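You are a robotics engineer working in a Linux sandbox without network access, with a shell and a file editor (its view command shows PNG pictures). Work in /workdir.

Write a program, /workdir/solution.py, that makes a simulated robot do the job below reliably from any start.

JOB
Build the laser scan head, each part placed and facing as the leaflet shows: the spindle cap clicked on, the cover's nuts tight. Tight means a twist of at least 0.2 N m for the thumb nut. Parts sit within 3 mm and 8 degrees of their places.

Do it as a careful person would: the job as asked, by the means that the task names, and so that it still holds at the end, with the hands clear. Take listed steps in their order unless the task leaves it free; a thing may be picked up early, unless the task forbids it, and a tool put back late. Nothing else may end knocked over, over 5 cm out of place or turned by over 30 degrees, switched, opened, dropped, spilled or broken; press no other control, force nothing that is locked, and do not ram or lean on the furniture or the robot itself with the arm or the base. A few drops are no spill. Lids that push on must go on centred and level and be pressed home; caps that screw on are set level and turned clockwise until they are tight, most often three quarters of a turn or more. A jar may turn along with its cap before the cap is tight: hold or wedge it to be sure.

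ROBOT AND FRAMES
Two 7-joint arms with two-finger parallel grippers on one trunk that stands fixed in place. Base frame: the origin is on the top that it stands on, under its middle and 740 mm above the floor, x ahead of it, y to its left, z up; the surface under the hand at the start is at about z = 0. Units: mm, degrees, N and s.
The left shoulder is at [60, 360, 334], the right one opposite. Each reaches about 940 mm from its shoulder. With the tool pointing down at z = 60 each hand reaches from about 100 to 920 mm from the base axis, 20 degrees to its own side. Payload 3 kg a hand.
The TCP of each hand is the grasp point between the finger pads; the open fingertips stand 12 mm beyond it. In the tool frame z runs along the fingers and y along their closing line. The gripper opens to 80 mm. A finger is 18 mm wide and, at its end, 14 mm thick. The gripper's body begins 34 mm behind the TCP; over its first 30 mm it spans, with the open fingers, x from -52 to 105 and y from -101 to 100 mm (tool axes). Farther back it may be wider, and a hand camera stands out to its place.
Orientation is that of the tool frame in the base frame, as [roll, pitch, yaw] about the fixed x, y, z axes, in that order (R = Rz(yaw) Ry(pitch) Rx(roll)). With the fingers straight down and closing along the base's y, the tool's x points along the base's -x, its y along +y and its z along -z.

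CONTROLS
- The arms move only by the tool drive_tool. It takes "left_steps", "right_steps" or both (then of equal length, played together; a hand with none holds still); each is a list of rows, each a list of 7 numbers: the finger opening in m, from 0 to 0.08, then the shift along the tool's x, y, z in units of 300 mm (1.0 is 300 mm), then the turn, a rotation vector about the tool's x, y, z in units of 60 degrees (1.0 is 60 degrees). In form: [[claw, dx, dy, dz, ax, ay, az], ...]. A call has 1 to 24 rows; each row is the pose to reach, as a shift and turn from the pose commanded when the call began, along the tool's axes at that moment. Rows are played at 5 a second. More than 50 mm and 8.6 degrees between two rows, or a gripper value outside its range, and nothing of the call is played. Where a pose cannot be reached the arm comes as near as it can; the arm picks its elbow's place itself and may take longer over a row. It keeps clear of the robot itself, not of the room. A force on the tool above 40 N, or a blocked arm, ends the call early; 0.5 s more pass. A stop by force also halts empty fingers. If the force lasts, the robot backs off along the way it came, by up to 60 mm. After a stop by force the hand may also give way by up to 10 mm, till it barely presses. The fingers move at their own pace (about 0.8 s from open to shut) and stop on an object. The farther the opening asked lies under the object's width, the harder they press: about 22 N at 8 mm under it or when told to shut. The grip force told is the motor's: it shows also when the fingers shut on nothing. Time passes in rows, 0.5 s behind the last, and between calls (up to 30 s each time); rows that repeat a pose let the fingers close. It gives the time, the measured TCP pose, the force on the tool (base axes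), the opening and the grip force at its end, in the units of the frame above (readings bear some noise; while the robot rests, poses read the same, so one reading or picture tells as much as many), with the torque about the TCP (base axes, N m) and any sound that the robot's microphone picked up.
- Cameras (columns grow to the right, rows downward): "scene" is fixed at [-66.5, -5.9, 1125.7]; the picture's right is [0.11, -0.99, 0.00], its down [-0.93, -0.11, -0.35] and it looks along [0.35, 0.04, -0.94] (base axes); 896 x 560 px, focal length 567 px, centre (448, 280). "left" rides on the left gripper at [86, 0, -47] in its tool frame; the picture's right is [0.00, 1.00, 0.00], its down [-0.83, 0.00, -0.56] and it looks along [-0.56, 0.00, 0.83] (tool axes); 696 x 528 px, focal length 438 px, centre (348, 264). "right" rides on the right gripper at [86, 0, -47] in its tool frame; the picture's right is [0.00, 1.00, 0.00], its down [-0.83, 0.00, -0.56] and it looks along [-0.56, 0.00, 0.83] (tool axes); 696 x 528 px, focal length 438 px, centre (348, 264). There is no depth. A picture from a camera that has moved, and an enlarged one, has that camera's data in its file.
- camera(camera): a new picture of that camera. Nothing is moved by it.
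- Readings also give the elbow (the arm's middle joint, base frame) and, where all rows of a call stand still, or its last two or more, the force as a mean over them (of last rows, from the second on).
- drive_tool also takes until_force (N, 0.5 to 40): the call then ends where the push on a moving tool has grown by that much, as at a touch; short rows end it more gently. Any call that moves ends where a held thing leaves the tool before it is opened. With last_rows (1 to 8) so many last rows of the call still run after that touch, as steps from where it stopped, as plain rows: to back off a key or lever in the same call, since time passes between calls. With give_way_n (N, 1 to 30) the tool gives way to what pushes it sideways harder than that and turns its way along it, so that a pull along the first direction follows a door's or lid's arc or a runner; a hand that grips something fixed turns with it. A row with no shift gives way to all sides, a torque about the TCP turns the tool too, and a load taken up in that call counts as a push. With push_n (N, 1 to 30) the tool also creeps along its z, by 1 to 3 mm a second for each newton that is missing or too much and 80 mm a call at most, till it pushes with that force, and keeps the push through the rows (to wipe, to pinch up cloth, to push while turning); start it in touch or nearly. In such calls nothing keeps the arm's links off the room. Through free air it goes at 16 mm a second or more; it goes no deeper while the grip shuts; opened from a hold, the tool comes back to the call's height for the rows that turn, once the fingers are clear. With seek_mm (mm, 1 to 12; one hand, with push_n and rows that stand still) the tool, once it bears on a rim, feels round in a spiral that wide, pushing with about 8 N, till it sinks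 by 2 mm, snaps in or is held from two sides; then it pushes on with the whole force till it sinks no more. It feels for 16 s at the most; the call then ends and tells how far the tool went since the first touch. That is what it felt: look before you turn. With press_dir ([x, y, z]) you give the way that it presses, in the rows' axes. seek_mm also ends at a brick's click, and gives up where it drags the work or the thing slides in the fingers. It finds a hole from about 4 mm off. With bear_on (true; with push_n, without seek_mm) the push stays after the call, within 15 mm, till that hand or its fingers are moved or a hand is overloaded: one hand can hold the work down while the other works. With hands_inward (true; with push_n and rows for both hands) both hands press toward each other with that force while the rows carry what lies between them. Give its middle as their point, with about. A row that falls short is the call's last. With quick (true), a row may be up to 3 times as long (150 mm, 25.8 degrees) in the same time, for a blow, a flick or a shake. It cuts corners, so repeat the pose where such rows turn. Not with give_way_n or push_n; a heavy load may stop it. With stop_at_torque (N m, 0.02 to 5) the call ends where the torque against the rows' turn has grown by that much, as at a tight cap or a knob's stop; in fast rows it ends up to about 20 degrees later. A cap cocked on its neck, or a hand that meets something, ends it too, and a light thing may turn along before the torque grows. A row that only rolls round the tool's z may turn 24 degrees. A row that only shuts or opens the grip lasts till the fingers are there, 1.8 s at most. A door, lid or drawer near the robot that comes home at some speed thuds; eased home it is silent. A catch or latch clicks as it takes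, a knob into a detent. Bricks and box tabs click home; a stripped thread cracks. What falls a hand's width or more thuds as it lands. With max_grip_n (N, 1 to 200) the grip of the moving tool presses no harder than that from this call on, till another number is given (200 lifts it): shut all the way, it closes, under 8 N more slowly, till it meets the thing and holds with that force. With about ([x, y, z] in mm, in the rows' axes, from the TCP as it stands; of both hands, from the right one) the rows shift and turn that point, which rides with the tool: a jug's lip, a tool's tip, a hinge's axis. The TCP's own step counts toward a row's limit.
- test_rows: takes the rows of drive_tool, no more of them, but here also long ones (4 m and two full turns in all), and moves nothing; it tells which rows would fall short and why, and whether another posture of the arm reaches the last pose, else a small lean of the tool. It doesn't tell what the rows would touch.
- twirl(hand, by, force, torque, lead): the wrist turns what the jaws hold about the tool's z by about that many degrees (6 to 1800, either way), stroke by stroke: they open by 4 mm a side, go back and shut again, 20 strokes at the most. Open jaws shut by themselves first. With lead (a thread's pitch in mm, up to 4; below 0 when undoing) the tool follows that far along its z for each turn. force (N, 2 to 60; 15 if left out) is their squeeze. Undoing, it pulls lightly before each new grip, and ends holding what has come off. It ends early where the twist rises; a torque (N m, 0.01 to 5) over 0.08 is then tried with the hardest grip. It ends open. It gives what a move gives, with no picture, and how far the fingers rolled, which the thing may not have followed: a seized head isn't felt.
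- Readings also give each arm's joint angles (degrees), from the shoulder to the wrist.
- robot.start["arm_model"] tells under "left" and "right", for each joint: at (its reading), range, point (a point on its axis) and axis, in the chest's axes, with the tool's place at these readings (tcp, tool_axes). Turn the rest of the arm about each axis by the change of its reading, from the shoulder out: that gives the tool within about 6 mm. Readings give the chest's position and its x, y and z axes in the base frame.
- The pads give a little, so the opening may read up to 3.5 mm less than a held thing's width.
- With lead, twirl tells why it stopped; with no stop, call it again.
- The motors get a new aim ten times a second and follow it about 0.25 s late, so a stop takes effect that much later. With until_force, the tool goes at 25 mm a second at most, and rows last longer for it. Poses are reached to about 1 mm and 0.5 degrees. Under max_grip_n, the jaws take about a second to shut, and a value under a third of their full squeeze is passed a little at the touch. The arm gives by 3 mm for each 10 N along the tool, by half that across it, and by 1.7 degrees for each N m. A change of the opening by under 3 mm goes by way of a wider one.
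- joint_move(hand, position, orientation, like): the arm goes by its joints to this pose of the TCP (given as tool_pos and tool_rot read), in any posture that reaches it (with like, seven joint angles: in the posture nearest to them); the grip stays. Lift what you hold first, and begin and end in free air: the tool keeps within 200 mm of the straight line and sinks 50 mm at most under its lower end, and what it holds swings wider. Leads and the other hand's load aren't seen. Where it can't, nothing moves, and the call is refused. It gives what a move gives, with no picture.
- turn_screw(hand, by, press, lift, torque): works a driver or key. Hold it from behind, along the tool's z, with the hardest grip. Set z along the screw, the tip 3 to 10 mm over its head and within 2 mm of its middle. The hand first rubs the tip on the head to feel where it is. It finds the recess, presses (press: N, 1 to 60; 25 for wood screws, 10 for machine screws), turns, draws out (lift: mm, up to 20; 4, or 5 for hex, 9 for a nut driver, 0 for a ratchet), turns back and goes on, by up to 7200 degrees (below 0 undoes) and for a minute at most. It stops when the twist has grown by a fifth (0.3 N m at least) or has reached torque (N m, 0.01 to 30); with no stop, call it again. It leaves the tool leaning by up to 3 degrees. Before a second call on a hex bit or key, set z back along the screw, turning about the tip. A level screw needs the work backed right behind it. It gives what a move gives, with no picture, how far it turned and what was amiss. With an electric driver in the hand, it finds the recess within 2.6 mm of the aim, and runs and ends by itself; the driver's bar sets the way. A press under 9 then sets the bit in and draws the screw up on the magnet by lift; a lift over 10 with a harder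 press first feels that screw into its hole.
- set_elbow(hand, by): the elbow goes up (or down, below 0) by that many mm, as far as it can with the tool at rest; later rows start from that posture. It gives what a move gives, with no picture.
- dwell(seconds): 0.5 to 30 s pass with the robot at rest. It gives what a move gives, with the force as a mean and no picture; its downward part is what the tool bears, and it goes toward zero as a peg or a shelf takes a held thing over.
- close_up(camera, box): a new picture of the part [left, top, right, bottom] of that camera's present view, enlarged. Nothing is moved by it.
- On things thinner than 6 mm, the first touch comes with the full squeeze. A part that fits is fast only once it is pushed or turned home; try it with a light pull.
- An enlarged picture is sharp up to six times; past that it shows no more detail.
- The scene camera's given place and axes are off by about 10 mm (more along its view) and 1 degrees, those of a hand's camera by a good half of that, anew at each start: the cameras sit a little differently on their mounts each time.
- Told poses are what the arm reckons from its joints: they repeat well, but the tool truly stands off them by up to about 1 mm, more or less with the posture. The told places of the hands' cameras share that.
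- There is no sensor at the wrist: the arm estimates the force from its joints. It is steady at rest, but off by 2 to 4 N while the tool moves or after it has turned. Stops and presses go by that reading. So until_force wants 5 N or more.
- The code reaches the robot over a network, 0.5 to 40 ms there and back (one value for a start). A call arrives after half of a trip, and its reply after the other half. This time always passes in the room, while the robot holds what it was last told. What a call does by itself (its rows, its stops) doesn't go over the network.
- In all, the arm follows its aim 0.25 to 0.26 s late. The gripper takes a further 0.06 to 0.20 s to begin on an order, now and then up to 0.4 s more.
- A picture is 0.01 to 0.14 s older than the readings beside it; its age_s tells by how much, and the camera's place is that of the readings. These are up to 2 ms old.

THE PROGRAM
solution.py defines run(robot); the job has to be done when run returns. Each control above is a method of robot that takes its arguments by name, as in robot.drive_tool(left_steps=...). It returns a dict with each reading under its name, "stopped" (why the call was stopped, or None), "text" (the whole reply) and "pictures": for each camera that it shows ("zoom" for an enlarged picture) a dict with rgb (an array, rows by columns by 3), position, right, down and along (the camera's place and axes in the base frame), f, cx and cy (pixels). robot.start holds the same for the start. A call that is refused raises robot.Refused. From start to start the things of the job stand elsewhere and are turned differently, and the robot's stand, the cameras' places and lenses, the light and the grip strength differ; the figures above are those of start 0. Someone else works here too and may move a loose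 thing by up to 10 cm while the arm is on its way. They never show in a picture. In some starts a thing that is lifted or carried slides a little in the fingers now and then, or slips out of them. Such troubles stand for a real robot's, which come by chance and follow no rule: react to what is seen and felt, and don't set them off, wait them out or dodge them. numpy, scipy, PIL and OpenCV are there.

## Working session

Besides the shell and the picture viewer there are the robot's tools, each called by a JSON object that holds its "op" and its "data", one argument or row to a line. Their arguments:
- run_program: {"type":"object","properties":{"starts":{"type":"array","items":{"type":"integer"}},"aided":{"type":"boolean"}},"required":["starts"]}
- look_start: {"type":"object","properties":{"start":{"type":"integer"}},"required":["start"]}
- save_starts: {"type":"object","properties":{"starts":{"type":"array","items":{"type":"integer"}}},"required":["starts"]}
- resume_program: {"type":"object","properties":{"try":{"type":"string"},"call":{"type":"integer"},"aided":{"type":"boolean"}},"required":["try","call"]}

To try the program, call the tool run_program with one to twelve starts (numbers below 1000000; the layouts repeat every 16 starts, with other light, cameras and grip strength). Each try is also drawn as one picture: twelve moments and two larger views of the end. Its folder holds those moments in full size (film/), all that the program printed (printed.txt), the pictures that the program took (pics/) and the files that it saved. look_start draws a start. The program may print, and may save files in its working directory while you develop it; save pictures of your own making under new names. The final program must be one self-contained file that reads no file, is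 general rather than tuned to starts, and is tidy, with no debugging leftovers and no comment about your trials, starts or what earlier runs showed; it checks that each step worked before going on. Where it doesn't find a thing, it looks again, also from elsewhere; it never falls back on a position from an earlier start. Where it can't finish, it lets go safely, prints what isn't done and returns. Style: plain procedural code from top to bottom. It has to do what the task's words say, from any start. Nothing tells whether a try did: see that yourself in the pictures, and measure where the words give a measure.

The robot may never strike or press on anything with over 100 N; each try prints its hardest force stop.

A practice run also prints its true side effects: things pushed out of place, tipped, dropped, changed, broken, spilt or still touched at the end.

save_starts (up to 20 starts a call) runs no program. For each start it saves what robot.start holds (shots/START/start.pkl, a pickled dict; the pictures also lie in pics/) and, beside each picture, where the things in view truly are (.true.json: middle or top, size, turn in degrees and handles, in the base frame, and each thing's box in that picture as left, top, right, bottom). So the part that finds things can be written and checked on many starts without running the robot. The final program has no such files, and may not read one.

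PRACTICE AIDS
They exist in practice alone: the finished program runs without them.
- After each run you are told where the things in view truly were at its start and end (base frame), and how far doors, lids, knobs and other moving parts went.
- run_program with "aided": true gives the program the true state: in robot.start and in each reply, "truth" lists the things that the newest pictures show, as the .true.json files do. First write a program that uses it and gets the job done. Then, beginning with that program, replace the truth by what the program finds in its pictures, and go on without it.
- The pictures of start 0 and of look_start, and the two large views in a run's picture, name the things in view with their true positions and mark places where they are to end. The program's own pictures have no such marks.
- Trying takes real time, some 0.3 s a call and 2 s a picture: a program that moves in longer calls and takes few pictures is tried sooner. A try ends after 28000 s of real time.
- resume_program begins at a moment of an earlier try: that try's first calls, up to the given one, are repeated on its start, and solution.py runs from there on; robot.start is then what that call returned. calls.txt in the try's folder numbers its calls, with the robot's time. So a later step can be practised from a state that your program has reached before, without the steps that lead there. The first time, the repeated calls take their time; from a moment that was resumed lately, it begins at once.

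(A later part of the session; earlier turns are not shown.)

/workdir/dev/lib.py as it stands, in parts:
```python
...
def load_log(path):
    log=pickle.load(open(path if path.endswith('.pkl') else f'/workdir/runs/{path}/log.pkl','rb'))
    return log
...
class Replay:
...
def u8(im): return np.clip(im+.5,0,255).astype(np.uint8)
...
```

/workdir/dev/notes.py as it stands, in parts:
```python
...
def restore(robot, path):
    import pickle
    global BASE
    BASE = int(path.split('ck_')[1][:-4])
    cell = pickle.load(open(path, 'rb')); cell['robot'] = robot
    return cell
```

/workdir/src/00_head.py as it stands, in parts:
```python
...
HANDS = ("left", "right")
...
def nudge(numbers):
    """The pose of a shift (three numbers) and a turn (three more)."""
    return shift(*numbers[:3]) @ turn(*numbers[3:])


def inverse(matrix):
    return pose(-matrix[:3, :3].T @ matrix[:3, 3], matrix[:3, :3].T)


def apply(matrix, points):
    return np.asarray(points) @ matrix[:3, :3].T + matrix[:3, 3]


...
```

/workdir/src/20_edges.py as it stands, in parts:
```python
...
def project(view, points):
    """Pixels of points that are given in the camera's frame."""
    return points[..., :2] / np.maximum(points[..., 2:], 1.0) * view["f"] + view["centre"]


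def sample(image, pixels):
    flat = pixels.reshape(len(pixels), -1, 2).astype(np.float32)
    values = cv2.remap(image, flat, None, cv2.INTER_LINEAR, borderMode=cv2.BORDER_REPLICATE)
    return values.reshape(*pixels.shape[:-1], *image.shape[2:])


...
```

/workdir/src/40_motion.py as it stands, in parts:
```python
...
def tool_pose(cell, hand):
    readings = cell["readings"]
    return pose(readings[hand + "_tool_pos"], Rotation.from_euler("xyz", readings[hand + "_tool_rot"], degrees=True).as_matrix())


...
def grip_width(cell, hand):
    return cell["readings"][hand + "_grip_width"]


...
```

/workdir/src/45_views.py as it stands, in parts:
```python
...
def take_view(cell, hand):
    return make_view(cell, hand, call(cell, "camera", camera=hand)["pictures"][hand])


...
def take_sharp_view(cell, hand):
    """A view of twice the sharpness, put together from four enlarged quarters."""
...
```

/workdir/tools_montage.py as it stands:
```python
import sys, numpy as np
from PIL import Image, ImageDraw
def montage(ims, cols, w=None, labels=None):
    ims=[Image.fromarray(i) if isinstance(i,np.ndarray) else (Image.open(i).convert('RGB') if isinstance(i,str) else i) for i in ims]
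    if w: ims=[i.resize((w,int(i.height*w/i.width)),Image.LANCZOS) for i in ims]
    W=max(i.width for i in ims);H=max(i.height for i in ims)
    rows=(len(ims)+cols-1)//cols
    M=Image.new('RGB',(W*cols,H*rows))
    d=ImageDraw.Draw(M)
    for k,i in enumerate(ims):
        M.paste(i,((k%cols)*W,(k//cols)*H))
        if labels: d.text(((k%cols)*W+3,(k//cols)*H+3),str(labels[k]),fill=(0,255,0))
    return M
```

```bash
cd /workdir && cat src/45_views.py src/50_search.py src/60_survey.py
```

```text
# ---------------------------------------------------------------- pictures

LENS = np.array([85.7, 0, -47.7])
SIGHT = np.array([-0.5616, 0, 0.8274])
BALL_POINTS = 1.08 * unit([(a, b, c) for a in (-1, 0, 1) for b in (-1, 0, 1) for c in (-1, 0, 1) if a or b or c])


def camera_offset(start, hand):
    """How far the told place of a hand's camera lies off that of its tool, beyond the mount's own measure."""
    tool = pose(start[hand + "_tool_pos"], Rotation.from_euler("xyz", start[hand + "_tool_rot"], degrees=True).as_matrix())
    return np.array(start["pictures"][hand]["position"]) - apply(tool, LENS)


def blind(view, solids, margin=0.0):
    """Marks the parts of a view where these convex solids show as of no use."""
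    for corners in solids:
        corners = apply(inverse(view["camera"]), corners[:, None] + margin * BALL_POINTS).reshape(-1, 3)
        if corners[:, 2].min() > 5:
            cv2.fillConvexPoly(view["clear"], cv2.convexHull(np.clip(project(view, corners), -2e4, 2e4).astype(np.int32)), 0)


def place_camera(cell, view):
    """Works out where the view's camera stood, and where in its picture the robot is in the way."""
    view["camera"] = view["told"] @ cell["mounts"][view["hand"]]
    view["clear"] = np.ones(view["image"].shape[:2], np.uint8)
    balls = [POLE_BALLS[1:]]
    for hand, arm in cell["arms"].items():
        links = BALL_LINK < (5 if hand == view["hand"] else 7)
        balls.append(np.c_[ball_centres(arm, view["joints"][hand])[0], BALL_RADIUS][links])
    blind(view, [ball[:3] + ball[3] * BALL_POINTS for ball in np.vstack(balls)] + stand_solids(cell))
    blind(view, [apply(view["tool"], corners) for corners in finger_solids(view["width"])])


def make_view(cell, hand, picture):
    axes = Rotation.from_matrix(np.array([picture["right"], picture["down"], picture["along"]]).T).as_matrix()
    told = pose(np.array(picture["position"]) - cell["offsets"][hand], axes)
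    image = cv2.GaussianBlur(picture["rgb"].astype(np.float32), (0, 0), 0.6)
    grain = np.median(np.linalg.norm(image[::3, 2::3][:, :200] - image[::3, :-2:3][:, :200], axis=2))
    view = {"hand": hand, "told": told, "image": image, "f": picture["f"], "noise": 1.0 + 0.6 * grain,
            "centre": np.array([picture["cx"], picture["cy"]]) - 0.5, "tool": tool_pose(cell, hand),
            "width": grip_width(cell, hand), "joints": {side: joints_now(cell, side) for side in HANDS}}
    place_camera(cell, view)
    return view


def take_view(cell, hand):
    return make_view(cell, hand, call(cell, "camera", camera=hand)["pictures"][hand])


def join_pictures(first, second, axis):
    """Joins two pictures edge to edge; the brighter one is dimmed to the other's exposure."""
    a, b = first.take([-2, -1], axis).mean(axis), second.take([0, 1], axis).mean(axis)
    usable = (np.minimum(a, b) > 8) & (np.maximum(a, b) < 250)
    gain = np.array([np.median(a[ok, k] / b[ok, k]) if ok.sum() > 30 else np.nan for k, ok in enumerate(usable.T)])
    gain = np.where(np.isnan(gain), np.nanmedian(np.r_[gain, 1.0]), gain).astype(np.float32)
    return np.concatenate([first / gain, second] if gain.mean() > 1 else [first, second * gain], axis)


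def take_sharp_view(cell, hand):
    """A view of twice the sharpness, put together from four enlarged quarters."""
    height, width = cell["picture size"][hand]
    quarters = [[call(cell, "close_up", camera=hand, box=[x, y, x + width // 2, y + height // 2])["pictures"]["zoom"]
                 for x in (0, width // 2)] for y in (0, height // 2)]
    halves = [join_pictures(*(quarter["rgb"].astype(np.float32) for quarter in row), 1) for row in quarters]
    return make_view(cell, hand, dict(quarters[0][0], rgb=join_pictures(*halves, 0)))


def looking_at(point, yaw, distance, lean=0.0):
    """The tool pose whose camera has the point in the middle of its picture."""
    tool = downward((0, 0, 0), yaw, lean)
    return shift(*(np.asarray(point) - apply(tool, LENS + distance * SIGHT))) @ tool


# ---------------------------------------------------------------- searching the bench

# How a face of each colour counts where the picture is dark, red, light or plain; first for faces that look up.
COLOUR_VOTES = np.array([[(1, -1, -1, -0.8), (-0.8, 1.5, -1, -0.8), (-1, -1, 1, -0.4), (-0.4, -0.6, 0.2, 0), (0, -0.6, 0, 0), (-0.6, -1, 0.5, 0)],
                         [(1, -1, -1, -0.8), (-0.5, 1.5, -1, -0.8), (-0.6, -1, 0.4, 0), (-0.3, -0.6, 0.2, 0), (0.3, -0.6, 0, 0), (-0.5, -1, 0.3, 0)]],
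                        np.float32)[:, [0, 2, 1, 3, 4, 5]]


def soft_step(values):
    return 0.5 + 0.5 * np.tanh(values)


def bench_maps(view, centre, size, step):
    """What a view shows of a level square of size x size cells of step mm.

    The layers are: the two parts of the edges' doubled direction, dark, red, light, plain, and in sight.
    """
    ticks = (np.arange(2 * size) - size + 0.5) * step / 2 - step / 2
    back = inverse(view["camera"])
    grid = apply(back, centre) + ticks[None, :, None] * back[:3, 0] + ticks[:, None, None] * back[:3, 1]
    pixels = project(view, grid).astype(np.float32)
    seen = cv2.resize(cv2.remap(view["clear"], pixels, None, cv2.INTER_NEAREST).astype(np.float32), (size, size), interpolation=cv2.INTER_AREA)
    seen = cv2.erode((seen > 0.99).astype(np.float32), np.ones((3, 3)))
    if seen.sum() < 0.02 * seen.size:
        return np.zeros((7, size, size), np.float32)
    patch = cv2.resize(sample(view["image"], pixels), (size, size), interpolation=cv2.INTER_AREA)
    smooth = cv2.GaussianBlur(np.log(patch + 30), (0, 0), 0.7)
    across, along = (cv2.Sobel(smooth, cv2.CV_32F, *order) / 8 for order in ((1, 0), (0, 1)))
    twice = np.array([(across ** 2 - along ** 2).sum(2), (2 * across * along).sum(2)])
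    twice /= np.hypot(*twice) + 0.06 ** 2
    r, g, b = np.log((patch + 8) / (np.median(patch[seen > 0], 0) + 8)).transpose(2, 0, 1)
    red = soft_step((r + b - 0.9 * g - 0.35) / 0.15) * soft_step((r - g - 0.1) / 0.1)
    dark, light = soft_step((-g - 0.8) / 0.2) * (1 - red), soft_step((g - 0.3) / 0.12)
    return np.array([*twice, dark, red, light, np.maximum(1 - dark - red - light, 0), np.ones_like(seen)], np.float32) * seen


def stencil(view, model, placed, centre, size, step):
    """How the layers of bench_maps count for a model at this pose."""
    eye = view["camera"][:3, 3]

    def flat(points):
        return (eye + (points - eye) * ((centre[2] - eye[2]) / (points[:, 2:] - eye[2])))[:, :2]

    own_eye = apply(inverse(placed), eye)
    shown = shown_edges(model, own_eye)
    points = apply(placed, model["points"][shown])
    edge = flat(points)
    along = flat(points + model["tangents"][shown] * model["lengths"][shown, None] @ placed[:3, :3].T) - edge
    length, angle = np.hypot(*along.T), 2 * np.arctan2(along[:, 0], -along[:, 1])
    edge_votes = np.zeros((len(edge), 7))
    edge_votes[:, [0, 1, 6]] = np.c_[np.cos(angle), np.sin(angle), np.full(len(edge), -0.3)] * length[:, None] * 5 * step
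    facing = (unit(own_eye - model["skin"]) * model["skin normals"]).sum(1)
    shown = np.flatnonzero(facing > 0.1)
    shown = shown[~hidden(model, model["skin"][shown], own_eye)]
    sideways = (model["skin normals"][shown] @ placed[2, :3] < 0.8).astype(int)
    skin_votes = np.zeros((len(shown), 7))
    skin_votes[:, 2:6] = COLOUR_VOTES[sideways, model["skin colours"][shown]] * facing[shown, None] * model["patch"]
    points = np.vstack([points, apply(placed, model["skin"][shown])])
    low = points[:, 2] < centre[2] + 45
    cells = np.rint((flat(points[low]) - centre[:2]) / step).astype(int) % size
    layers = np.zeros((size, size, 7), np.float32)
    np.add.at(layers, (cells[:, 1], cells[:, 0]), np.vstack([edge_votes, skin_votes])[low])
    return layers.transpose(2, 0, 1)


def search(views, options, centre, span, step):
    """Lays models on the bench within span mm of centre and tells how well they match the views.

    options are (model, poses about the origin). For each the best (score, pose) is returned.
    """
    centre = np.array(centre, float)
    size = fft.next_fast_len(int(2 * (span + 1.2 * max(model["radius"] for model, _ in options) + 10) / step), True)
    maps = [(view, bench_maps(view, centre, size, step)) for view in views]
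    ticks = (np.arange(size) - size // 2) * step
    inside = np.hypot(ticks[:, None], ticks) <= span
    maps = [(view, layers) for view, layers in maps if layers[6][inside].any()]
    sight = sum((cv2.dilate(layers[6], np.ones((int(24 / step),) * 2)) for _, layers in maps), np.zeros((size, size)))
    inside &= sum(layers[6] for _, layers in maps) > 0
    sight = np.maximum(sight, 1)
    spectra = [(view, fft.rfft2(layers)) for view, layers in maps]
    results = []
    for model, poses in options:
        best = (-np.inf, None)
        for rest in poses if spectra else ():
            placed = shift(*centre[:2]) @ rest
            total = sum((spectrum * fft.rfft2(stencil(view, model, placed, centre, size, step)).conj()).sum(0) for view, spectrum in spectra)
            scores = np.where(inside, fft.irfft2(total, (size, size)) / sight, -np.inf)
            row, column = np.unravel_index(scores.argmax(), scores.shape)
            if scores[row, column] > best[0]:
                best = (scores[row, column], shift(ticks[column], ticks[row]) @ placed)
        results.append(best)
    return results


def spots_of_interest(cell, views):
    """Places on the bench where the views agree that there is something."""
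    centre, size, step = np.array([330.0, 40, 15]), 660, 2.0
    maps = np.array([bench_maps(view, centre, size, step) for view in views])
    spread = ndimage.gaussian_filter(np.array([np.hypot(maps[:, 0], maps[:, 1]), maps[:, 0], maps[:, 1], maps[:, 6]]), 13 / step, axes=(2, 3))
    busy, sight = np.maximum(spread[0] - np.hypot(spread[1], spread[2]), 0), spread[3]
    busy = (np.sqrt(busy * sight).sum(0) / (sight.sum(0) + 0.1)) ** 2
    rows, columns = np.nonzero((busy == cv2.dilate(busy, np.ones((15, 15)))) & (busy > 0.05))
    spots = centre + step * np.c_[columns - size // 2, rows - size // 2, 0 * rows]
    on_bench = (spots[:, 0] > 20) & (spots[:, 0] < 680) & np.all([spots @ wall[:3] + wall[3] > 15 for wall in cell["walls"]], 0)
    return spots[on_bench][np.argsort(-busy[rows, columns][on_bench])]


def close_in(views, model, placed, step):
    """Repeats a search round the pose that it found, with finer turns."""
    for span, turns in ((16 * step, (-1, 0, 1)), (5 * step, (-0.5, 0, 0.5))):
        angle = np.degrees(3 * step / model["radius"])
        rests = [turn(z=share * angle) @ shift(*-placed[:2, 3]) @ placed for share in turns]
        (score, found), = search(views, [(model, rests)], (*placed[:2, 3], 15), span, step)
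        placed = placed if found is None else found
    return score, placed


def right_wall(views):
    """Where the wall on the right meets the bench: the longest straight edge along x out there."""
    centre, size, step = np.array([400.0, -620, 0]), 240, 2.5
    maps = sum(bench_maps(view, centre, size, step) for view in views)
    edge = -maps[0].sum(1) / (maps[6].sum(1) + 40)
    rows = centre[1] + step * (np.arange(size) - size // 2)
    best = np.argmax(np.where(rows < -470, ndimage.uniform_filter1d(edge, 3), -1))
    return rows[best], edge[best]

# ---------------------------------------------------------------- finding the things

# For each hand: places on the bench to look at, and the direction of the tool's x for it.
SURVEY = {"right": [(430, -300, 165), (270, -260, 0)], "left": [(440, 0, 180), (420, 380, 180), (260, 380, 0), (240, 40, -20)]}
ON_BENCH = (4, 4, 0.05, 0.05, 0.05, 8)


def look_round(cell):
    """Views of the whole bench; each round is taken from other places than the last."""
    along, turned = [(0, 0), (50, 35), (-30, -35)][cell["rounds"] % 3]
    cell["rounds"] += 1
    views = []
    for hand, stops in SURVEY.items():
        park(cell, other(hand))
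        if grip_width(cell, hand) < 75:
            set_fingers(cell, hand, 80)
        for x, y, yaw in stops:
            if any(reach(cell, hand, looking_at((x, y + along, 0), yaw + share * turned, 480, 15)) for share in (1, -1, 0)):
                views.append(take_sharp_view(cell, hand))
    return views


def level(placed, height=0.0):
    return shift(*placed[:2, 3], height) @ turn(z=yaw_of(placed))


def set_chassis(cell, placed):
    cell["things"]["chassis"] = placed
    for name in cell["built"]:
        cell["things"][name] = placed @ HOMES[name]


def screens(cell, without):
    """The things that may hide another in a picture."""
    shown = [(MODELS[kind_of(name)], placed) for name, placed in cell["things"].items() if name not in (without, "leaflet")]
    return shown + [(MODELS[kind_of(held[0])], tool_pose(cell, hand) @ held[1]) for hand, held in cell["held"].items()
                    if held and held[0] != without]


def search_each(views, kind, rests, centre, span, step):
    """Searches for a big thing view by view. Returns the best score, the pose and the view."""
    score, placed, view = max(((*search([view], [(MODELS[kind], rests)], centre, span, step)[0], view) for view in views), key=lambda r: r[0])
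    return (score, placed, view) if score < 0 else (score, close_in([view], MODELS[kind], placed, 0.6 * step)[1], view)


def find_chassis(cell, views):
    score, placed, _ = search_each(views, "chassis", standing("chassis", 6), (300, -45, 15), 330, 4)
    if score > 15000:
        set_chassis(cell, placed)
    return score > 15000


def find_room(cell, views):
    """Finds the leaflet, the wall behind it and the wall on the right."""
    for view in views:
        blind(view, [apply(cell["things"]["chassis"], corners) for corners in MODELS["chassis"]["solids"]], 3)
    score, placed, _ = search_each(views, "leaflet", [turn(z=yaw) for yaw in range(-110, -69, 2)], (640, 0, 5), 260, 4)
    if score > 4000:
        placed = fit(MODELS["leaflet"], views, placed, (8, 8, 0.1, 0.1, 0.1, 1.5), (10, 7, 5, 3))[0]
        cell["things"]["leaflet"] = placed
        cell["leaflet space"] = cKDTree(apply(placed, BODIES["leaflet"]))
        cell["walls"][1] = np.array([-1, 0, 0, placed[0, 3] + 95])
    side, strength = right_wall(views)
    if strength > 0.3:
        cell["walls"][0] = np.array([0, 1, 0, -side - 8])


def calibration_poses(cell, hand):
    """Five tool poses that look at the chassis from different sides."""
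    poses = []
    for k, side in enumerate(range(0, 360, 72)):
        options = [looking_at(cell["things"]["chassis"][:3, 3], side + more, 300, 28 * (k % 2)) for more in (0, 20, -20)]
        choices = [(choice[0], index) for index, tool in enumerate(options) if (choice := choose_posture(cell, hand, [tool], 25))]
        poses += [options[min(choices)[1]]] if choices else []
    return sorted(poses, key=lambda tool: choose_posture(cell, hand, [tool])[1][6])


def calibrate(cell, hand):
    """Works out how a hand's camera truly sits on its mount, from views of the chassis."""
    park(cell, other(hand))
    sightings = []
    for tool in calibration_poses(cell, hand):
        if reach(cell, hand, tool):
            view = take_view(cell, hand)
            rests = [turn(z=yaw_of(cell["things"]["chassis"]) + more) for more in (-3, 0, 3)]
            score, placed, _ = search_each([view], "chassis", rests, (*cell["things"]["chassis"][:2, 3], 15), 40, 3)
            if score < 20000:
                return False
            eye = view["camera"][:3, 3] - placed[:3, 3]
            placed, quality = max((fit(MODELS["chassis"], [view], shift(*unit(eye) * nearer) @ placed, (5, 5, 6, 1.2, 1.2, 1.5),
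                                       (5, 4, 3, 2, 1.5, 1, 0.7, 0.5)) for nearer in (-8, 0, 8)), key=lambda r: r[1])
            note("sighting", hand, round(score), round(quality, 2))  # DEV
            if quality > 0.45:
                sightings.append((view["told"], inverse(view["camera"]) @ placed))
    chassis = level(cell["things"]["chassis"])

    def misses(numbers):
        errors = [inverse(chassis @ nudge(numbers[6:])) @ told @ nudge(numbers[:6]) @ seen for told, seen in sightings]
        return np.concatenate([np.r_[error[:3, 3], 4 * turn_vector(error)] for error in errors]
                              + [numbers * (0.05, 0.05, 0.05, 0.5, 0.5, 0.5, 0, 0, 0.3, 10, 10, 0)])

    if len(sightings) < 3:
        return False
    numbers = least_squares(misses, np.zeros(12)).x
    worst = np.abs(misses(numbers)[:-12]).max()
    note("mount", hand, numbers, "worst", round(worst, 2))  # DEV
    cell["mounts"][hand] = nudge(numbers[:6])
    set_chassis(cell, level(chassis @ nudge(numbers[6:])))
    return worst < 1.6


def identify(views, spot):
    """Which small part stands near this spot: (score, kind, pose)."""
    results = search(views, [(MODELS[kind], standing(kind, 15)) for kind in SMALL_PARTS], spot, 36, 1.5)
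    (score, placed), kind = max(zip(results, SMALL_PARTS), key=lambda r: r[0][0])
    if score > 200:
        score, placed = close_in(views, MODELS[kind], placed, 1.5)
    return score, kind, placed


def find_parts(cell, views):
    """Finds the parts that are not yet built in, in views of the whole bench."""
    things = cell["things"]
    wanted = [name for name in HOMES if name not in cell["built"]]
    for name in wanted:
        things.pop(name, None)
    for view in views:
        place_camera(cell, view)
        for name, placed in things.items():
            blind(view, [apply(placed, corners) for corners in MODELS[kind_of(name)]["solids"]], 6 if name == "leaflet" else 3)
    if "clear cover" in wanted:
        model = MODELS["clear cover"]
        (score, placed), = search(views, [(model, standing("clear cover", 3))], (320, -330, 12), 330, 2.5)
        if score > 1500:
            things["clear cover"] = level(fit(model, views, close_in(views, model, placed, 1.5)[1], ON_BENCH, (3, 2, 1.5, 1))[0])
            for view in views:
                blind(view, [apply(things["clear cover"], corners) for corners in model["solids"]], 3)
    found = []
    for spot in spots_of_interest(cell, views):
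        if all(score < 600 or np.linalg.norm(spot - placed[:3, 3]) > MODELS[kind]["radius"] + 12 for score, kind, placed in found):
            found.append(identify(views, spot))
    for score, kind, placed in sorted(found, key=lambda r: -r[0]):
        names = [name for name in wanted if kind_of(name) == kind and name not in things]
        if score > 300 and names and all(np.linalg.norm(placed[:2, 3] - taken[:2, 3]) > 20 for taken in things.values()):
            things[names[0]] = level(fit(MODELS[kind], views, placed, ON_BENCH, (2, 1.5, 1))[0])
            note(names[0], round(score), against(cell, names[0]))  # DEV


def take_stock(cell):
    """Looks over the whole bench and finds everything anew."""
    views = look_round(cell)
    if find_chassis(cell, views):
        find_parts(cell, views)


def get_bearings(cell):
    """Finds the chassis and the room, calibrates both cameras, and finds the parts."""
    calibrated = set()
    for _ in range(4):
        views = look_round(cell)
        if find_chassis(cell, views):
            find_room(cell, views)
            calibrated |= {hand for hand in HANDS if hand not in calibrated and calibrate(cell, hand)}
            if len(calibrated) == len(HANDS):
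                for view in views:
                    place_camera(cell, view)
                find_room(cell, views)
                find_parts(cell, views)
                return True
    return False
```

```bash
cd /workdir && cat src/70_handling.py src/90_run.py dev/notes.py dev/wrap.py dev/lib.py dev/t_plan.py dev/x_hand.py; cat runs/012_start5/notes.txt runs/012_start5/printed.txt
```

```text
# ---------------------------------------------------------------- picking parts up and seating them

HOVER = 90
IN_HAND = (3, 0.4, 2.5, 0.7, 5, 1.2)


def grips(kind):
    """Ways to grip a standing part, the plainest first: (cost, tool pose in the part's frame, width)."""
    for lean in (0,) if kind == "thumb nut" else (0, 15, -15, 30, -30):
        rise = 12 * np.cos(np.radians(lean)) + 9 * np.sin(np.radians(abs(lean))) - 12
        for position, yaw, width in GRIPS[kind]:
            for flip in (0, 180)[:1 + SYMMETRY[kind] % 2]:
                yield abs(lean) / 5 + (width < 15), shift(z=rise) @ downward(position, yaw + flip, lean), width


def best_stance(cell, hand, poses, grip, opening, points):
    """The easiest of these poses of a part for the hand to be at with this grip: (cost, pose, posture above it)."""
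    best = (np.inf, None, None)
    for placed in poses:
        tool = placed @ grip
        room = hand_clearance(points, tool, opening)
        cramped = np.inf if room < 2 else (max(0, 9 - room) / 4) ** 2
        choice = cramped < best[0] and choose_posture(cell, hand, [shift(z=HOVER) @ tool, tool])
        if choice and choice[0] + cramped < best[0]:
            best = (choice[0] + cramped, placed, choice[1])
    return best


def choose_plan(cell, name, goal):
    """The hand, the grip and the posture with which a part is best taken to its goal, or None."""
    kind, points = kind_of(name), obstacle_points(cell, name)
    best = {"cost": np.inf}
    for cost, grip, width in grips(kind):
        for hand in HANDS:
            alone = {**cell, "readings": {**cell["readings"], other(hand) + "_joint angles": PARKED}}
            if cost < best["cost"]:
                taking, placed, posture = best_stance(alone, hand, like_poses(kind, cell["things"][name]), grip, width + 12, points)
                if cost + taking < best["cost"]:
                    total = cost + taking + best_stance(alone, hand, like_poses(kind, goal), grip, width + 8, points)[0]
                    if total < best["cost"]:
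                        best = {"cost": total, "hand": hand, "grip": grip, "width": width, "pose": placed, "posture": posture}
    return best if np.isfinite(best["cost"]) else None


def rise(cell, hand, by):
    return glide(cell, hand, shift(z=by) @ tool_pose(cell, hand))


def find_again(cell, view, name, expected):
    """Looks for a standing part round the pose where it was last seen. Returns its pose or None."""
    kind = kind_of(name)
    (score, placed), = search([view], [(MODELS[kind], standing(kind, 200 / MODELS[kind]["radius"]))], (*expected[:2, 3], 15), 20, 1.2)
    if placed is None:
        return None
    placed, quality = fit(MODELS[kind], [view], placed, ON_BENCH, (3, 2, 1.5, 1, 0.7), screens(cell, name))
    note("find again", name, round(score), round(quality, 2), against(cell, name, placed))  # DEV
    return nearest_like(kind, level(placed), expected) if score > 250 and quality > 0.35 else None


def pick(cell, name, plan):
    """Takes a part off the bench as planned. Tells whether the hand has it."""
    hand, grip, width, things = plan["hand"], plan["grip"], plan["width"], cell["things"]
    park(cell, other(hand))
    set_fingers(cell, hand, width + 12)
    if not travel(cell, hand, plan["posture"], shift(z=HOVER) @ plan["pose"] @ grip):
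        return False
    placed = find_again(cell, take_view(cell, hand), name, plan["pose"])
    if placed is None:
        del things[name]
        return False
    things[name] = placed
    if hand_clearance(obstacle_points(cell, name), placed @ grip, width + 12) < 1:
        return False
    glide(cell, hand, shift(z=HOVER / 2) @ placed @ grip)
    stopped = glide(cell, hand, placed @ grip, 10, until_force=12)["stopped"]
    seen, quality = fit(MODELS[kind_of(name)], [take_view(cell, hand)], placed, ON_BENCH, (3, 2, 1.5, 1, 0.7, 0.5), screens(cell, name))
    note("at grip", stopped, "tool off", gap(tool_pose(cell, hand), placed @ grip), "seen", (inverse(placed) @ seen)[:3, 3], round(yaw_of(inverse(placed) @ seen), 1), round(quality, 2))  # DEV
    if stopped:
        rise(cell, hand, HOVER)
        return False
    set_fingers(cell, hand, 0)
    cell["held"][hand] = (name, inverse(tool_pose(cell, hand)) @ things.pop(name))
    note("shut", grip_width(cell, hand), "of", width, cell["readings"][hand + "_gripper_force"])  # DEV
    rise(cell, hand, HOVER)
    note("lifted", grip_width(cell, hand), cell["readings"][hand + "_wrist_force"])  # DEV
    return abs(grip_width(cell, hand) - width + 1) < 3.5


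def follow_chassis(cell, view):
    """Measures the chassis anew in a close view. Tells whether it was found."""
    known = cell["things"]["chassis"]
    placed, quality = fit(MODELS["chassis"], [view], level(known, known[2, 3]), (2, 2, 0.7, 0.1, 0.1, 0.7), (3, 2, 1.5, 1, 0.7, 0.5), screens(cell, "chassis"))
    note("chassis", round(quality, 2), (inverse(known) @ placed)[:3, 3], turn_vector(inverse(known) @ placed))  # DEV
    if quality > 0.5:
        set_chassis(cell, placed)
    return quality > 0.5


def measure_hold(cell, view):
    """Measures how the part sits in the fingers. Tells whether it was found there."""
    name, hold = cell["held"][view["hand"]]
    placed, quality = fit(MODELS[kind_of(name)], [view], view["tool"] @ hold, IN_HAND, (3, 2, 1.5, 1, 0.7, 0.5, 0.4), pivot=view["tool"])
    change = inverse(view["tool"]) @ placed @ inverse(hold)  # DEV
    note("hold", round(quality, 2), change[:3, 3], turn_vector(change), against(cell, name, placed))  # DEV
    if quality > 0.35:
        cell["held"][view["hand"]] = (name, inverse(view["tool"]) @ placed)
    return quality > 0.35


def seat(cell, hand):
    """Carries the held part to its place on the chassis and sets it in."""
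    name, hold = cell["held"][hand]
    kind, things, width = kind_of(name), cell["things"], grip_width(cell, hand)
    _, goal, posture = best_stance(cell, hand, like_poses(kind, things["chassis"] @ HOMES[name]), inverse(hold), width + 8, obstacle_points(cell))
    if goal is None or not travel(cell, hand, posture, shift(z=HOVER) @ goal @ inverse(hold)):
        return False
    home = inverse(things["chassis"]) @ goal

    def tool_at(height):
        return shift(z=height) @ things["chassis"] @ home @ inverse(cell["held"][hand][1])

    entry = {"polygon mirror": SPINDLE_TOP, "spindle cap": SPINDLE_TOP, "clear cover": STUD_TOP, "thumb nut": STUD_TOP}.get(kind, RIM_TOP) - home[2, 3]
    for height in (entry + 8, entry + 3):
        view = take_view(cell, hand)
        measure_hold(cell, view)
        follow_chassis(cell, view)
        glide(cell, hand, tool_at(height))
        note("above", (inverse(tool_at(height)) @ tool_pose(cell, hand))[:3, 3], cell["readings"][hand + "_wrist_force"])  # DEV
    reply = glide(cell, hand, tool_at(-1), 3, until_force=10)
    note("down", reply["stopped"], (inverse(tool_at(0)) @ tool_pose(cell, hand))[:3, 3], reply[hand + "_wrist_force"], reply.get("sound"))  # DEV
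    if kind in ("spindle cap", "thumb nut"):
        return False
    set_fingers(cell, hand, width + 8)
    cell["held"][hand] = None
    cell["built"].append(name)
    set_chassis(cell, things["chassis"])
    rise(cell, hand, HOVER)
    view = take_view(cell, hand)
    follow_chassis(cell, view)
    placed, quality = fit(MODELS[kind], [view], things[name], (1.5, 1.5, 2, 2, 2, 3), (3, 2, 1.5, 1, 0.7), screens(cell, name))
    note("seated", round(quality, 2), (inverse(things[name]) @ placed)[:3, 3], turn_vector(inverse(things[name]) @ placed), against(cell, name))  # DEV
    return True


def install(cell, name):
    for _ in range(3):
        if name not in cell["things"]:
            take_stock(cell)
            continue
        plan = choose_plan(cell, name, cell["things"]["chassis"] @ HOMES[name])
        note("PLAN", name, plan and (plan["hand"], round(plan["cost"], 1), plan["width"], round(tilt_of(plan["grip"])), plan["posture"]))  # DEV
        if plan and pick(cell, name, plan):
            return seat(cell, plan["hand"])
    return False

# ---------------------------------------------------------------- the job

def set_up(robot):
    """All that the program knows. Until the room has been seen, it is taken to be as tight as it could be."""
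    start = robot.start
    cell = {"robot": robot, "readings": start, "things": {}, "built": [], "rounds": 0,
            "arms": {hand: read_arm(start, hand) for hand in HANDS}, "held": dict.fromkeys(HANDS),
            "opening": dict.fromkeys(HANDS, 80.0), "mounts": {hand: np.eye(4) for hand in HANDS},
            "offsets": {hand: camera_offset(start, hand) for hand in HANDS},
            "picture size": {hand: start["pictures"][hand]["rgb"].shape[:2] for hand in HANDS},
            "walls": [np.array([0, 1, 0, 490.0]), np.array([-1, 0, 0, 750.0])],
            "leaflet space": cKDTree([(480 + 20 * k, y, min(40 * k, 270)) for k in range(15) for y in range(-400, 400, 20)])}
    stand = build([(corners, GREY) for corners in stand_solids(cell)], 4.0)
    cell["stand"] = np.vstack([stand["points"], stand["skin"]])
    return cell


def raise_hands(cell):
    for hand in HANDS:
        glide(cell, hand, shift(z=400 - tool_pose(cell, hand)[2, 3]) @ tool_pose(cell, hand), 40)


def run(robot):
    cell = set_up(robot)
    raise_hands(cell)
    if get_bearings(cell):
        for name in HOMES:
            if not install(cell, name):
                print("Not done:", name)
                break

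# ---- development helpers (not part of the final program)
np.set_printoptions(precision=2, suppress=True, linewidth=200)
NOTES = open('notes.txt', 'w') if __name__ != '__main__' else __import__('sys').stdout
LOG = []
def note(*a): print(f'[{BASE + len(LOG) - 1}]', *a, file=NOTES, flush=True)
def true_pose(name, near):
    kind = kind_of(name)
    for n, a, r in reversed(LOG):
        if isinstance(r, str): continue
        c = [t for t in r.get('truth') or [] if t['name'].replace('scan head ', '') == kind]
        if c and (kind != 'thumb nut' or min(np.linalg.norm(np.array(t['centre'][:2]) - near[:2, 3]) for t in c) < 25):
            t = min(c, key=lambda t: np.linalg.norm(np.array(t['centre'][:2]) - near[:2, 3]))
            return shift(t['centre'][0], t['centre'][1], t['foot_top_z'][0]) @ turn(z=t['yaw']) @ shift(-{'laser module': 4.8, 'beam sensor': 2.8}.get(kind, 0)), t['tilt']
def against(cell, name, placed=None):
    P = cell['things'][name] if placed is None else placed
    Q = true_pose(name, P)
    if Q is None: return f'at {P[:3, 3]} yaw {yaw_of(P):.1f} tilt {tilt_of(P):.1f}'
    sym = 360 / SYMMETRY.get(kind_of(name), 1)
    return f'off truth {P[:3, 3] - Q[0][:3, 3]} yaw {(yaw_of(P) - yaw_of(Q[0]) + sym / 2) % sym - sym / 2:.1f} tilt {tilt_of(P):.1f}/{Q[1]}'
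BASE = 0
def checkpoint(cell):
    import pickle
    keep = {k: v for k, v in cell.items() if k not in ('robot', 'readings')}
    keep['readings'] = {k: v for k, v in cell['readings'].items() if k not in ('pictures', 'truth')}
    pickle.dump(keep, open(f'ck_{BASE + len(LOG) - 1}.pkl', 'wb'))
def restore(robot, path):
    import pickle
    global BASE
    BASE = int(path.split('ck_')[1][:-4])
    cell = pickle.load(open(path, 'rb')); cell['robot'] = robot
    return cell

# ---- development wrapper (not part of the final program)
_plain_run = run
def run(robot):
    import pickle, traceback, time
    log = []
    def pack(r):
        r = dict(r)
        r['pictures'] = {k: dict(p, rgb=cv2.imencode('.png', p['rgb'], [cv2.IMWRITE_PNG_COMPRESSION, 1])[1]) for k, p in r.get('pictures', {}).items()}
        return r
    class Proxy:
        Refused = robot.Refused
        start = robot.start
        def __getattr__(self, name):
            def control(**args):
                try:
                    r = getattr(robot, name)(**args)
                except robot.Refused as e:
                    log.append((name, args, str(e))); raise
                log.append((name, args, pack(r)))
                return r
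            return control
    log.append(('start', {}, pack(robot.start)))
    globals()['LOG'] = log
    try:
        _plain_run(Proxy())
    except Exception:
        traceback.print_exc(file=__import__('sys').stdout)
    print('cpu', round(time.process_time()), 'calls', len(log))
    pickle.dump(log, open('log.pkl', 'wb'))
import pickle,sys,glob,time,json,os
sys.path.insert(0,'/workdir')
for f in sorted(glob.glob('/workdir/src/*.py')): exec(compile(open(f).read(),f,'exec'))
exec(open('/workdir/dev/notes.py').read())
from tools_montage import montage
np.set_printoptions(precision=2,suppress=True,linewidth=170)
def load_log(path):
    log=pickle.load(open(path if path.endswith('.pkl') else f'/workdir/runs/{path}/log.pkl','rb'))
    return log
def unpack(r):
    if isinstance(r,str): return r
    r=dict(r); r['pictures']={k:dict(p,rgb=cv2.imdecode(p['rgb'],cv2.IMREAD_UNCHANGED)) for k,p in r['pictures'].items()}
    return r
class Refused(Exception): pass
class Replay:
    Refused=Refused
    def __init__(s,log): s.log=log; s.k=1; s.start=unpack(log[0][2])
    def __getattr__(s,name):
        def control(**a):
            n,_,r=s.log[s.k]
            if n!=name: raise SystemExit(f'replay diverged at call {s.k}: {name} vs logged {n}')
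            s.k+=1
            if isinstance(r,str): raise Refused(r)
            return unpack(r)
        return control
def bare_cell(robot): return set_up(robot)
def log_views(log):
    """all views of a log: (call number, view)"""
    robot=Replay(log); cell=bare_cell(robot); out=[]
    while robot.k<len(log):
        n,a,r=log[robot.k]; k=robot.k
        if n=='close_up' and a['box'][:2]==[0,0] and all(l[0]=='close_up' for l in log[k:k+4]): v=take_sharp_view(cell,a['camera'])
        elif n=='camera' and a['camera']!='scene': v=take_view(cell,a['camera'])
        else:
            robot.k+=1
            if not isinstance(r,str) and 'left_tool_pos' in r: cell['readings']=r
            continue
        v['call']=k; out.append(v)
    return cell,out
OFF={'laser module':4.8,'beam sensor':2.8}
def truth_of(log):
    T={}
    for n,a,r in log:
        if isinstance(r,str): continue
        for t in r.get('truth') or []:
            kind=t['name'].replace('scan head ','')
            P=shift(t['centre'][0],t['centre'][1],0)@turn(z=t['yaw'])@shift(-OFF.get(kind,0))
            T[(kind,round(t['centre'][0]),round(t['centre'][1])) if kind=='thumb nut' else (kind,)]=(kind,P)
    return list(T.values())
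def u8(im): return np.clip(im+.5,0,255).astype(np.uint8)
def overlay(view,items,crop=None,scale=1,colour=(0,255,255),im=None):
    im=u8(view['image']) if im is None else im
    if scale!=1: im=cv2.resize(im,None,fx=scale,fy=scale,interpolation=cv2.INTER_CUBIC)
    allp=[]
    for model,P in items:
        s,px,n=edge_points(view,model,P); px=(px+.5)*scale-.5; allp.append(px)
        for p,k in zip(px,n):
            t=np.array([k[1],-k[0]])*1.2
            cv2.line(im,tuple(((p-t)*16).astype(int)),tuple(((p+t)*16).astype(int)),colour,1,cv2.LINE_AA,4)
    if crop and allp and len(allp[0]):
        a=allp[0]; lo=np.maximum(a.min(0)-crop,0).astype(int); hi=(a.max(0)+crop).astype(int); im=im[lo[1]:hi[1],lo[0]:hi[0]]
    return im
def six(x): return shift(*x[:3])@turn(*x[3:6])
SURVEYS=[0,1,2,3,4,5,7,9,11,12,13,14]
def survey(s):
    log=load_log(f'009_start{s}'); cell,V=log_views(log); T=truth_of(log)
    cell['mounts']=pickle.load(open('/workdir/dev/survey_mounts.pkl','rb'))[s]
    for v in V: v['camera']=v['told']@cell['mounts'][v['hand']]
    return cell,V,T
exec(open('/workdir/dev/lib.py').read())
def layout(s):
    log=load_log(f'009_start{s}'); robot=Replay(log); cell=set_up(robot); T=truth_of(log); n=0
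    for k,P in T:
        if k=='thumb nut': n+=1; k+=f' {n}'
        cell['things'][k]=P
    P=cell['things']['leaflet']; cell['leaflet space']=cKDTree(apply(P,BODIES['leaflet']))
    wall={0:585,5:540,9:535,12:590}.get(s,635)
    cell['walls']=[np.array([0,1,0,wall-8.]),np.array([-1,0,0,P[0,3]+95])]
    cell['readings']=dict(cell['readings'],**{h+'_joint angles':PARKED for h in HANDS})
    return cell
if __name__=='__main__':
  for s in map(int,sys.argv[1:]):
    cell=layout(s); t0=time.time(); out=[]
    for name in HOMES:
        p=choose_plan(cell,name,cell['things']['chassis']@HOMES[name])
        if p is None: out.append(f'{name} NONE {cell["things"][name][:2,3]}')
        elif p['cost']>2.5: out.append(f'{name} {cell["things"][name][:2,3].round()} {p["hand"]} c={p["cost"]:.1f} lean={180-tilt_of(p["grip"]):.0f} j5={p["posture"][4]:.0f}')
        cell['built'].append(name); set_chassis(cell,cell['things']['chassis'])
    print(s,f't={time.time()-t0:.0f}','; '.join(out),flush=True)

def run(robot):
    cell=restore(robot,'/workdir/runs/010_start5/ck_56.pkl')
    cell['mounts']={'left':nudge([-4.52,0.83,8.15,-0.53,-0.23,-0.58]),'right':nudge([-0.88,-6.82,4.74,-0.54,0.53,0.16])}
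    cell['things']={'chassis':shift(263,24)@turn(z=141)}
    cell['walls'][0][3]=530
    park(cell,'right')
    set_fingers(cell,'left',30)
    print(reach(cell,'left',downward((380,150,280),90)))
    print(reach(cell,'right',looking_at((380,150,320),-90,330,-56)))
    take_view(cell,'right'); take_sharp_view(cell,'right')
    print(reach(cell,'left',downward((380,150,280),180)))
    take_sharp_view(cell,'right')
    park(cell,'left')
    print(reach(cell,'right',looking_at((20,0,90),-40,330,-30)))
    take_sharp_view(cell,'right')
    print(reach(cell,'right',looking_at((0,0,260),-35,420,-50)))
    take_sharp_view(cell,'right')
    park(cell,'right')
    print(reach(cell,'left',looking_at((20,0,90),55,300,-25)))
    take_sharp_view(cell,'left')
True
True
True
True
True
False
cpu 2 calls 32
```

View /workdir/runs/012_start5/pics/075_right.png

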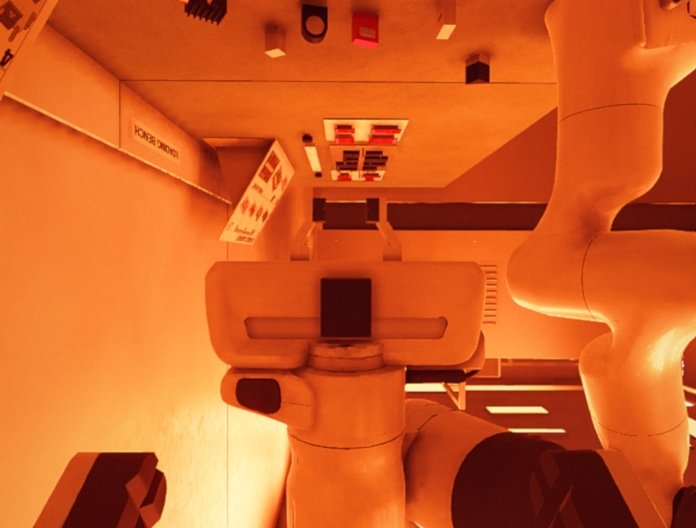

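```bash
cd /workdir && cat > /tmp/h.py <<'E'
exec(open('/workdir/dev/lib.py').read())
log=load_log('012_start5')
cell=restore(None,'/workdir/runs/010_start5/ck_56.pkl')
cell['mounts']={'left':nudge([-4.52,0.83,8.15,-0.53,-0.23,-0.58]),'right':nudge([-0.88,-6.82,4.74,-0.54,0.53,0.16])}
def views_of(log,cell):
    robot=Replay(log); cell['robot']=robot; out=[]
    while robot.k<len(log):
        n,a,r=log[robot.k]; k=robot.k
        if n=='close_up' and a['box'][:2]==[0,0] and all(l[0]=='close_up' for l in log[k:k+4]): v=take_sharp_view(cell,a['camera'])
        elif n=='camera' and a['camera']!='scene': v=take_view(cell,a['camera'])
        else:
            robot.k+=1
            if not isinstance(r,str) and 'left_tool_pos' in r: cell['readings']=r
            continue
        v['call']=k; v['tools']={h:tool_pose(cell,h) for h in HANDS}; v['widths']={h:grip_width(cell,h) for h in HANDS}; out.append(v)
    return out
V=views_of(log,cell)
def grid(v,T,plane,off,r1,r2,s=5):
    a=np.arange(r1[0],r1[1],1/s); b=np.arange(r2[0],r2[1],1/s)
    A,B=np.meshgrid(a,b); P=np.zeros(A.shape+(3,))
    P[...,plane]=off; P[...,1-plane]=A; P[...,2]=B
    im=u8(sample(v['image'],project(v,apply(inverse(v['camera'])@T,P.reshape(-1,3)).reshape(P.shape))))
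    im=np.ascontiguousarray(im)
    for x in range(-200,200,10):
        if r1[0]<=x<r1[1]:
            c=int((x-r1[0])*s); im[::6,c]=(0,255,255); cv2.putText(im,str(x),(c+2,12),0,.35,(255,255,255))
        if r2[0]<=x<r2[1]:
            c=int((x-r2[0])*s); im[c,::6]=(0,255,255); cv2.putText(im,str(x),(2,c-2),0,.35,(255,255,255))
    return im
from PIL import Image
for v in V: print(v['call'],apply(inverse(v['tools']['left']),v['camera'][:3,3]),v['widths'])
Image.fromarray(grid(V[1],V[1]['tools']['left'],0,9,(-115,115),(-125,25),5)).save('view/h1.png')
Image.fromarray(grid(V[2],V[2]['tools']['left'],1,0,(-75,125),(-150,25),5)).save('view/h2.png')
E
python /tmp/h.py
```

```text
6 [-325.93    0.65  -32.5 ] {'left': 29.9, 'right': 80.0}
7 [-325.94    0.65  -32.6 ] {'left': 29.9, 'right': 80.0}
12 [  -0.8  -325.58  -33.47] {'left': 29.9, 'right': 80.0}
18 [ 388.43 -402.43  341.68] {'left': 29.9, 'right': 80.0}
23 [ 335.78 -491.95  270.97] {'left': 29.9, 'right': 80.0}
28 [ 80.44  -4.23 -41.58] {'left': 29.9, 'right': 80.0}
```

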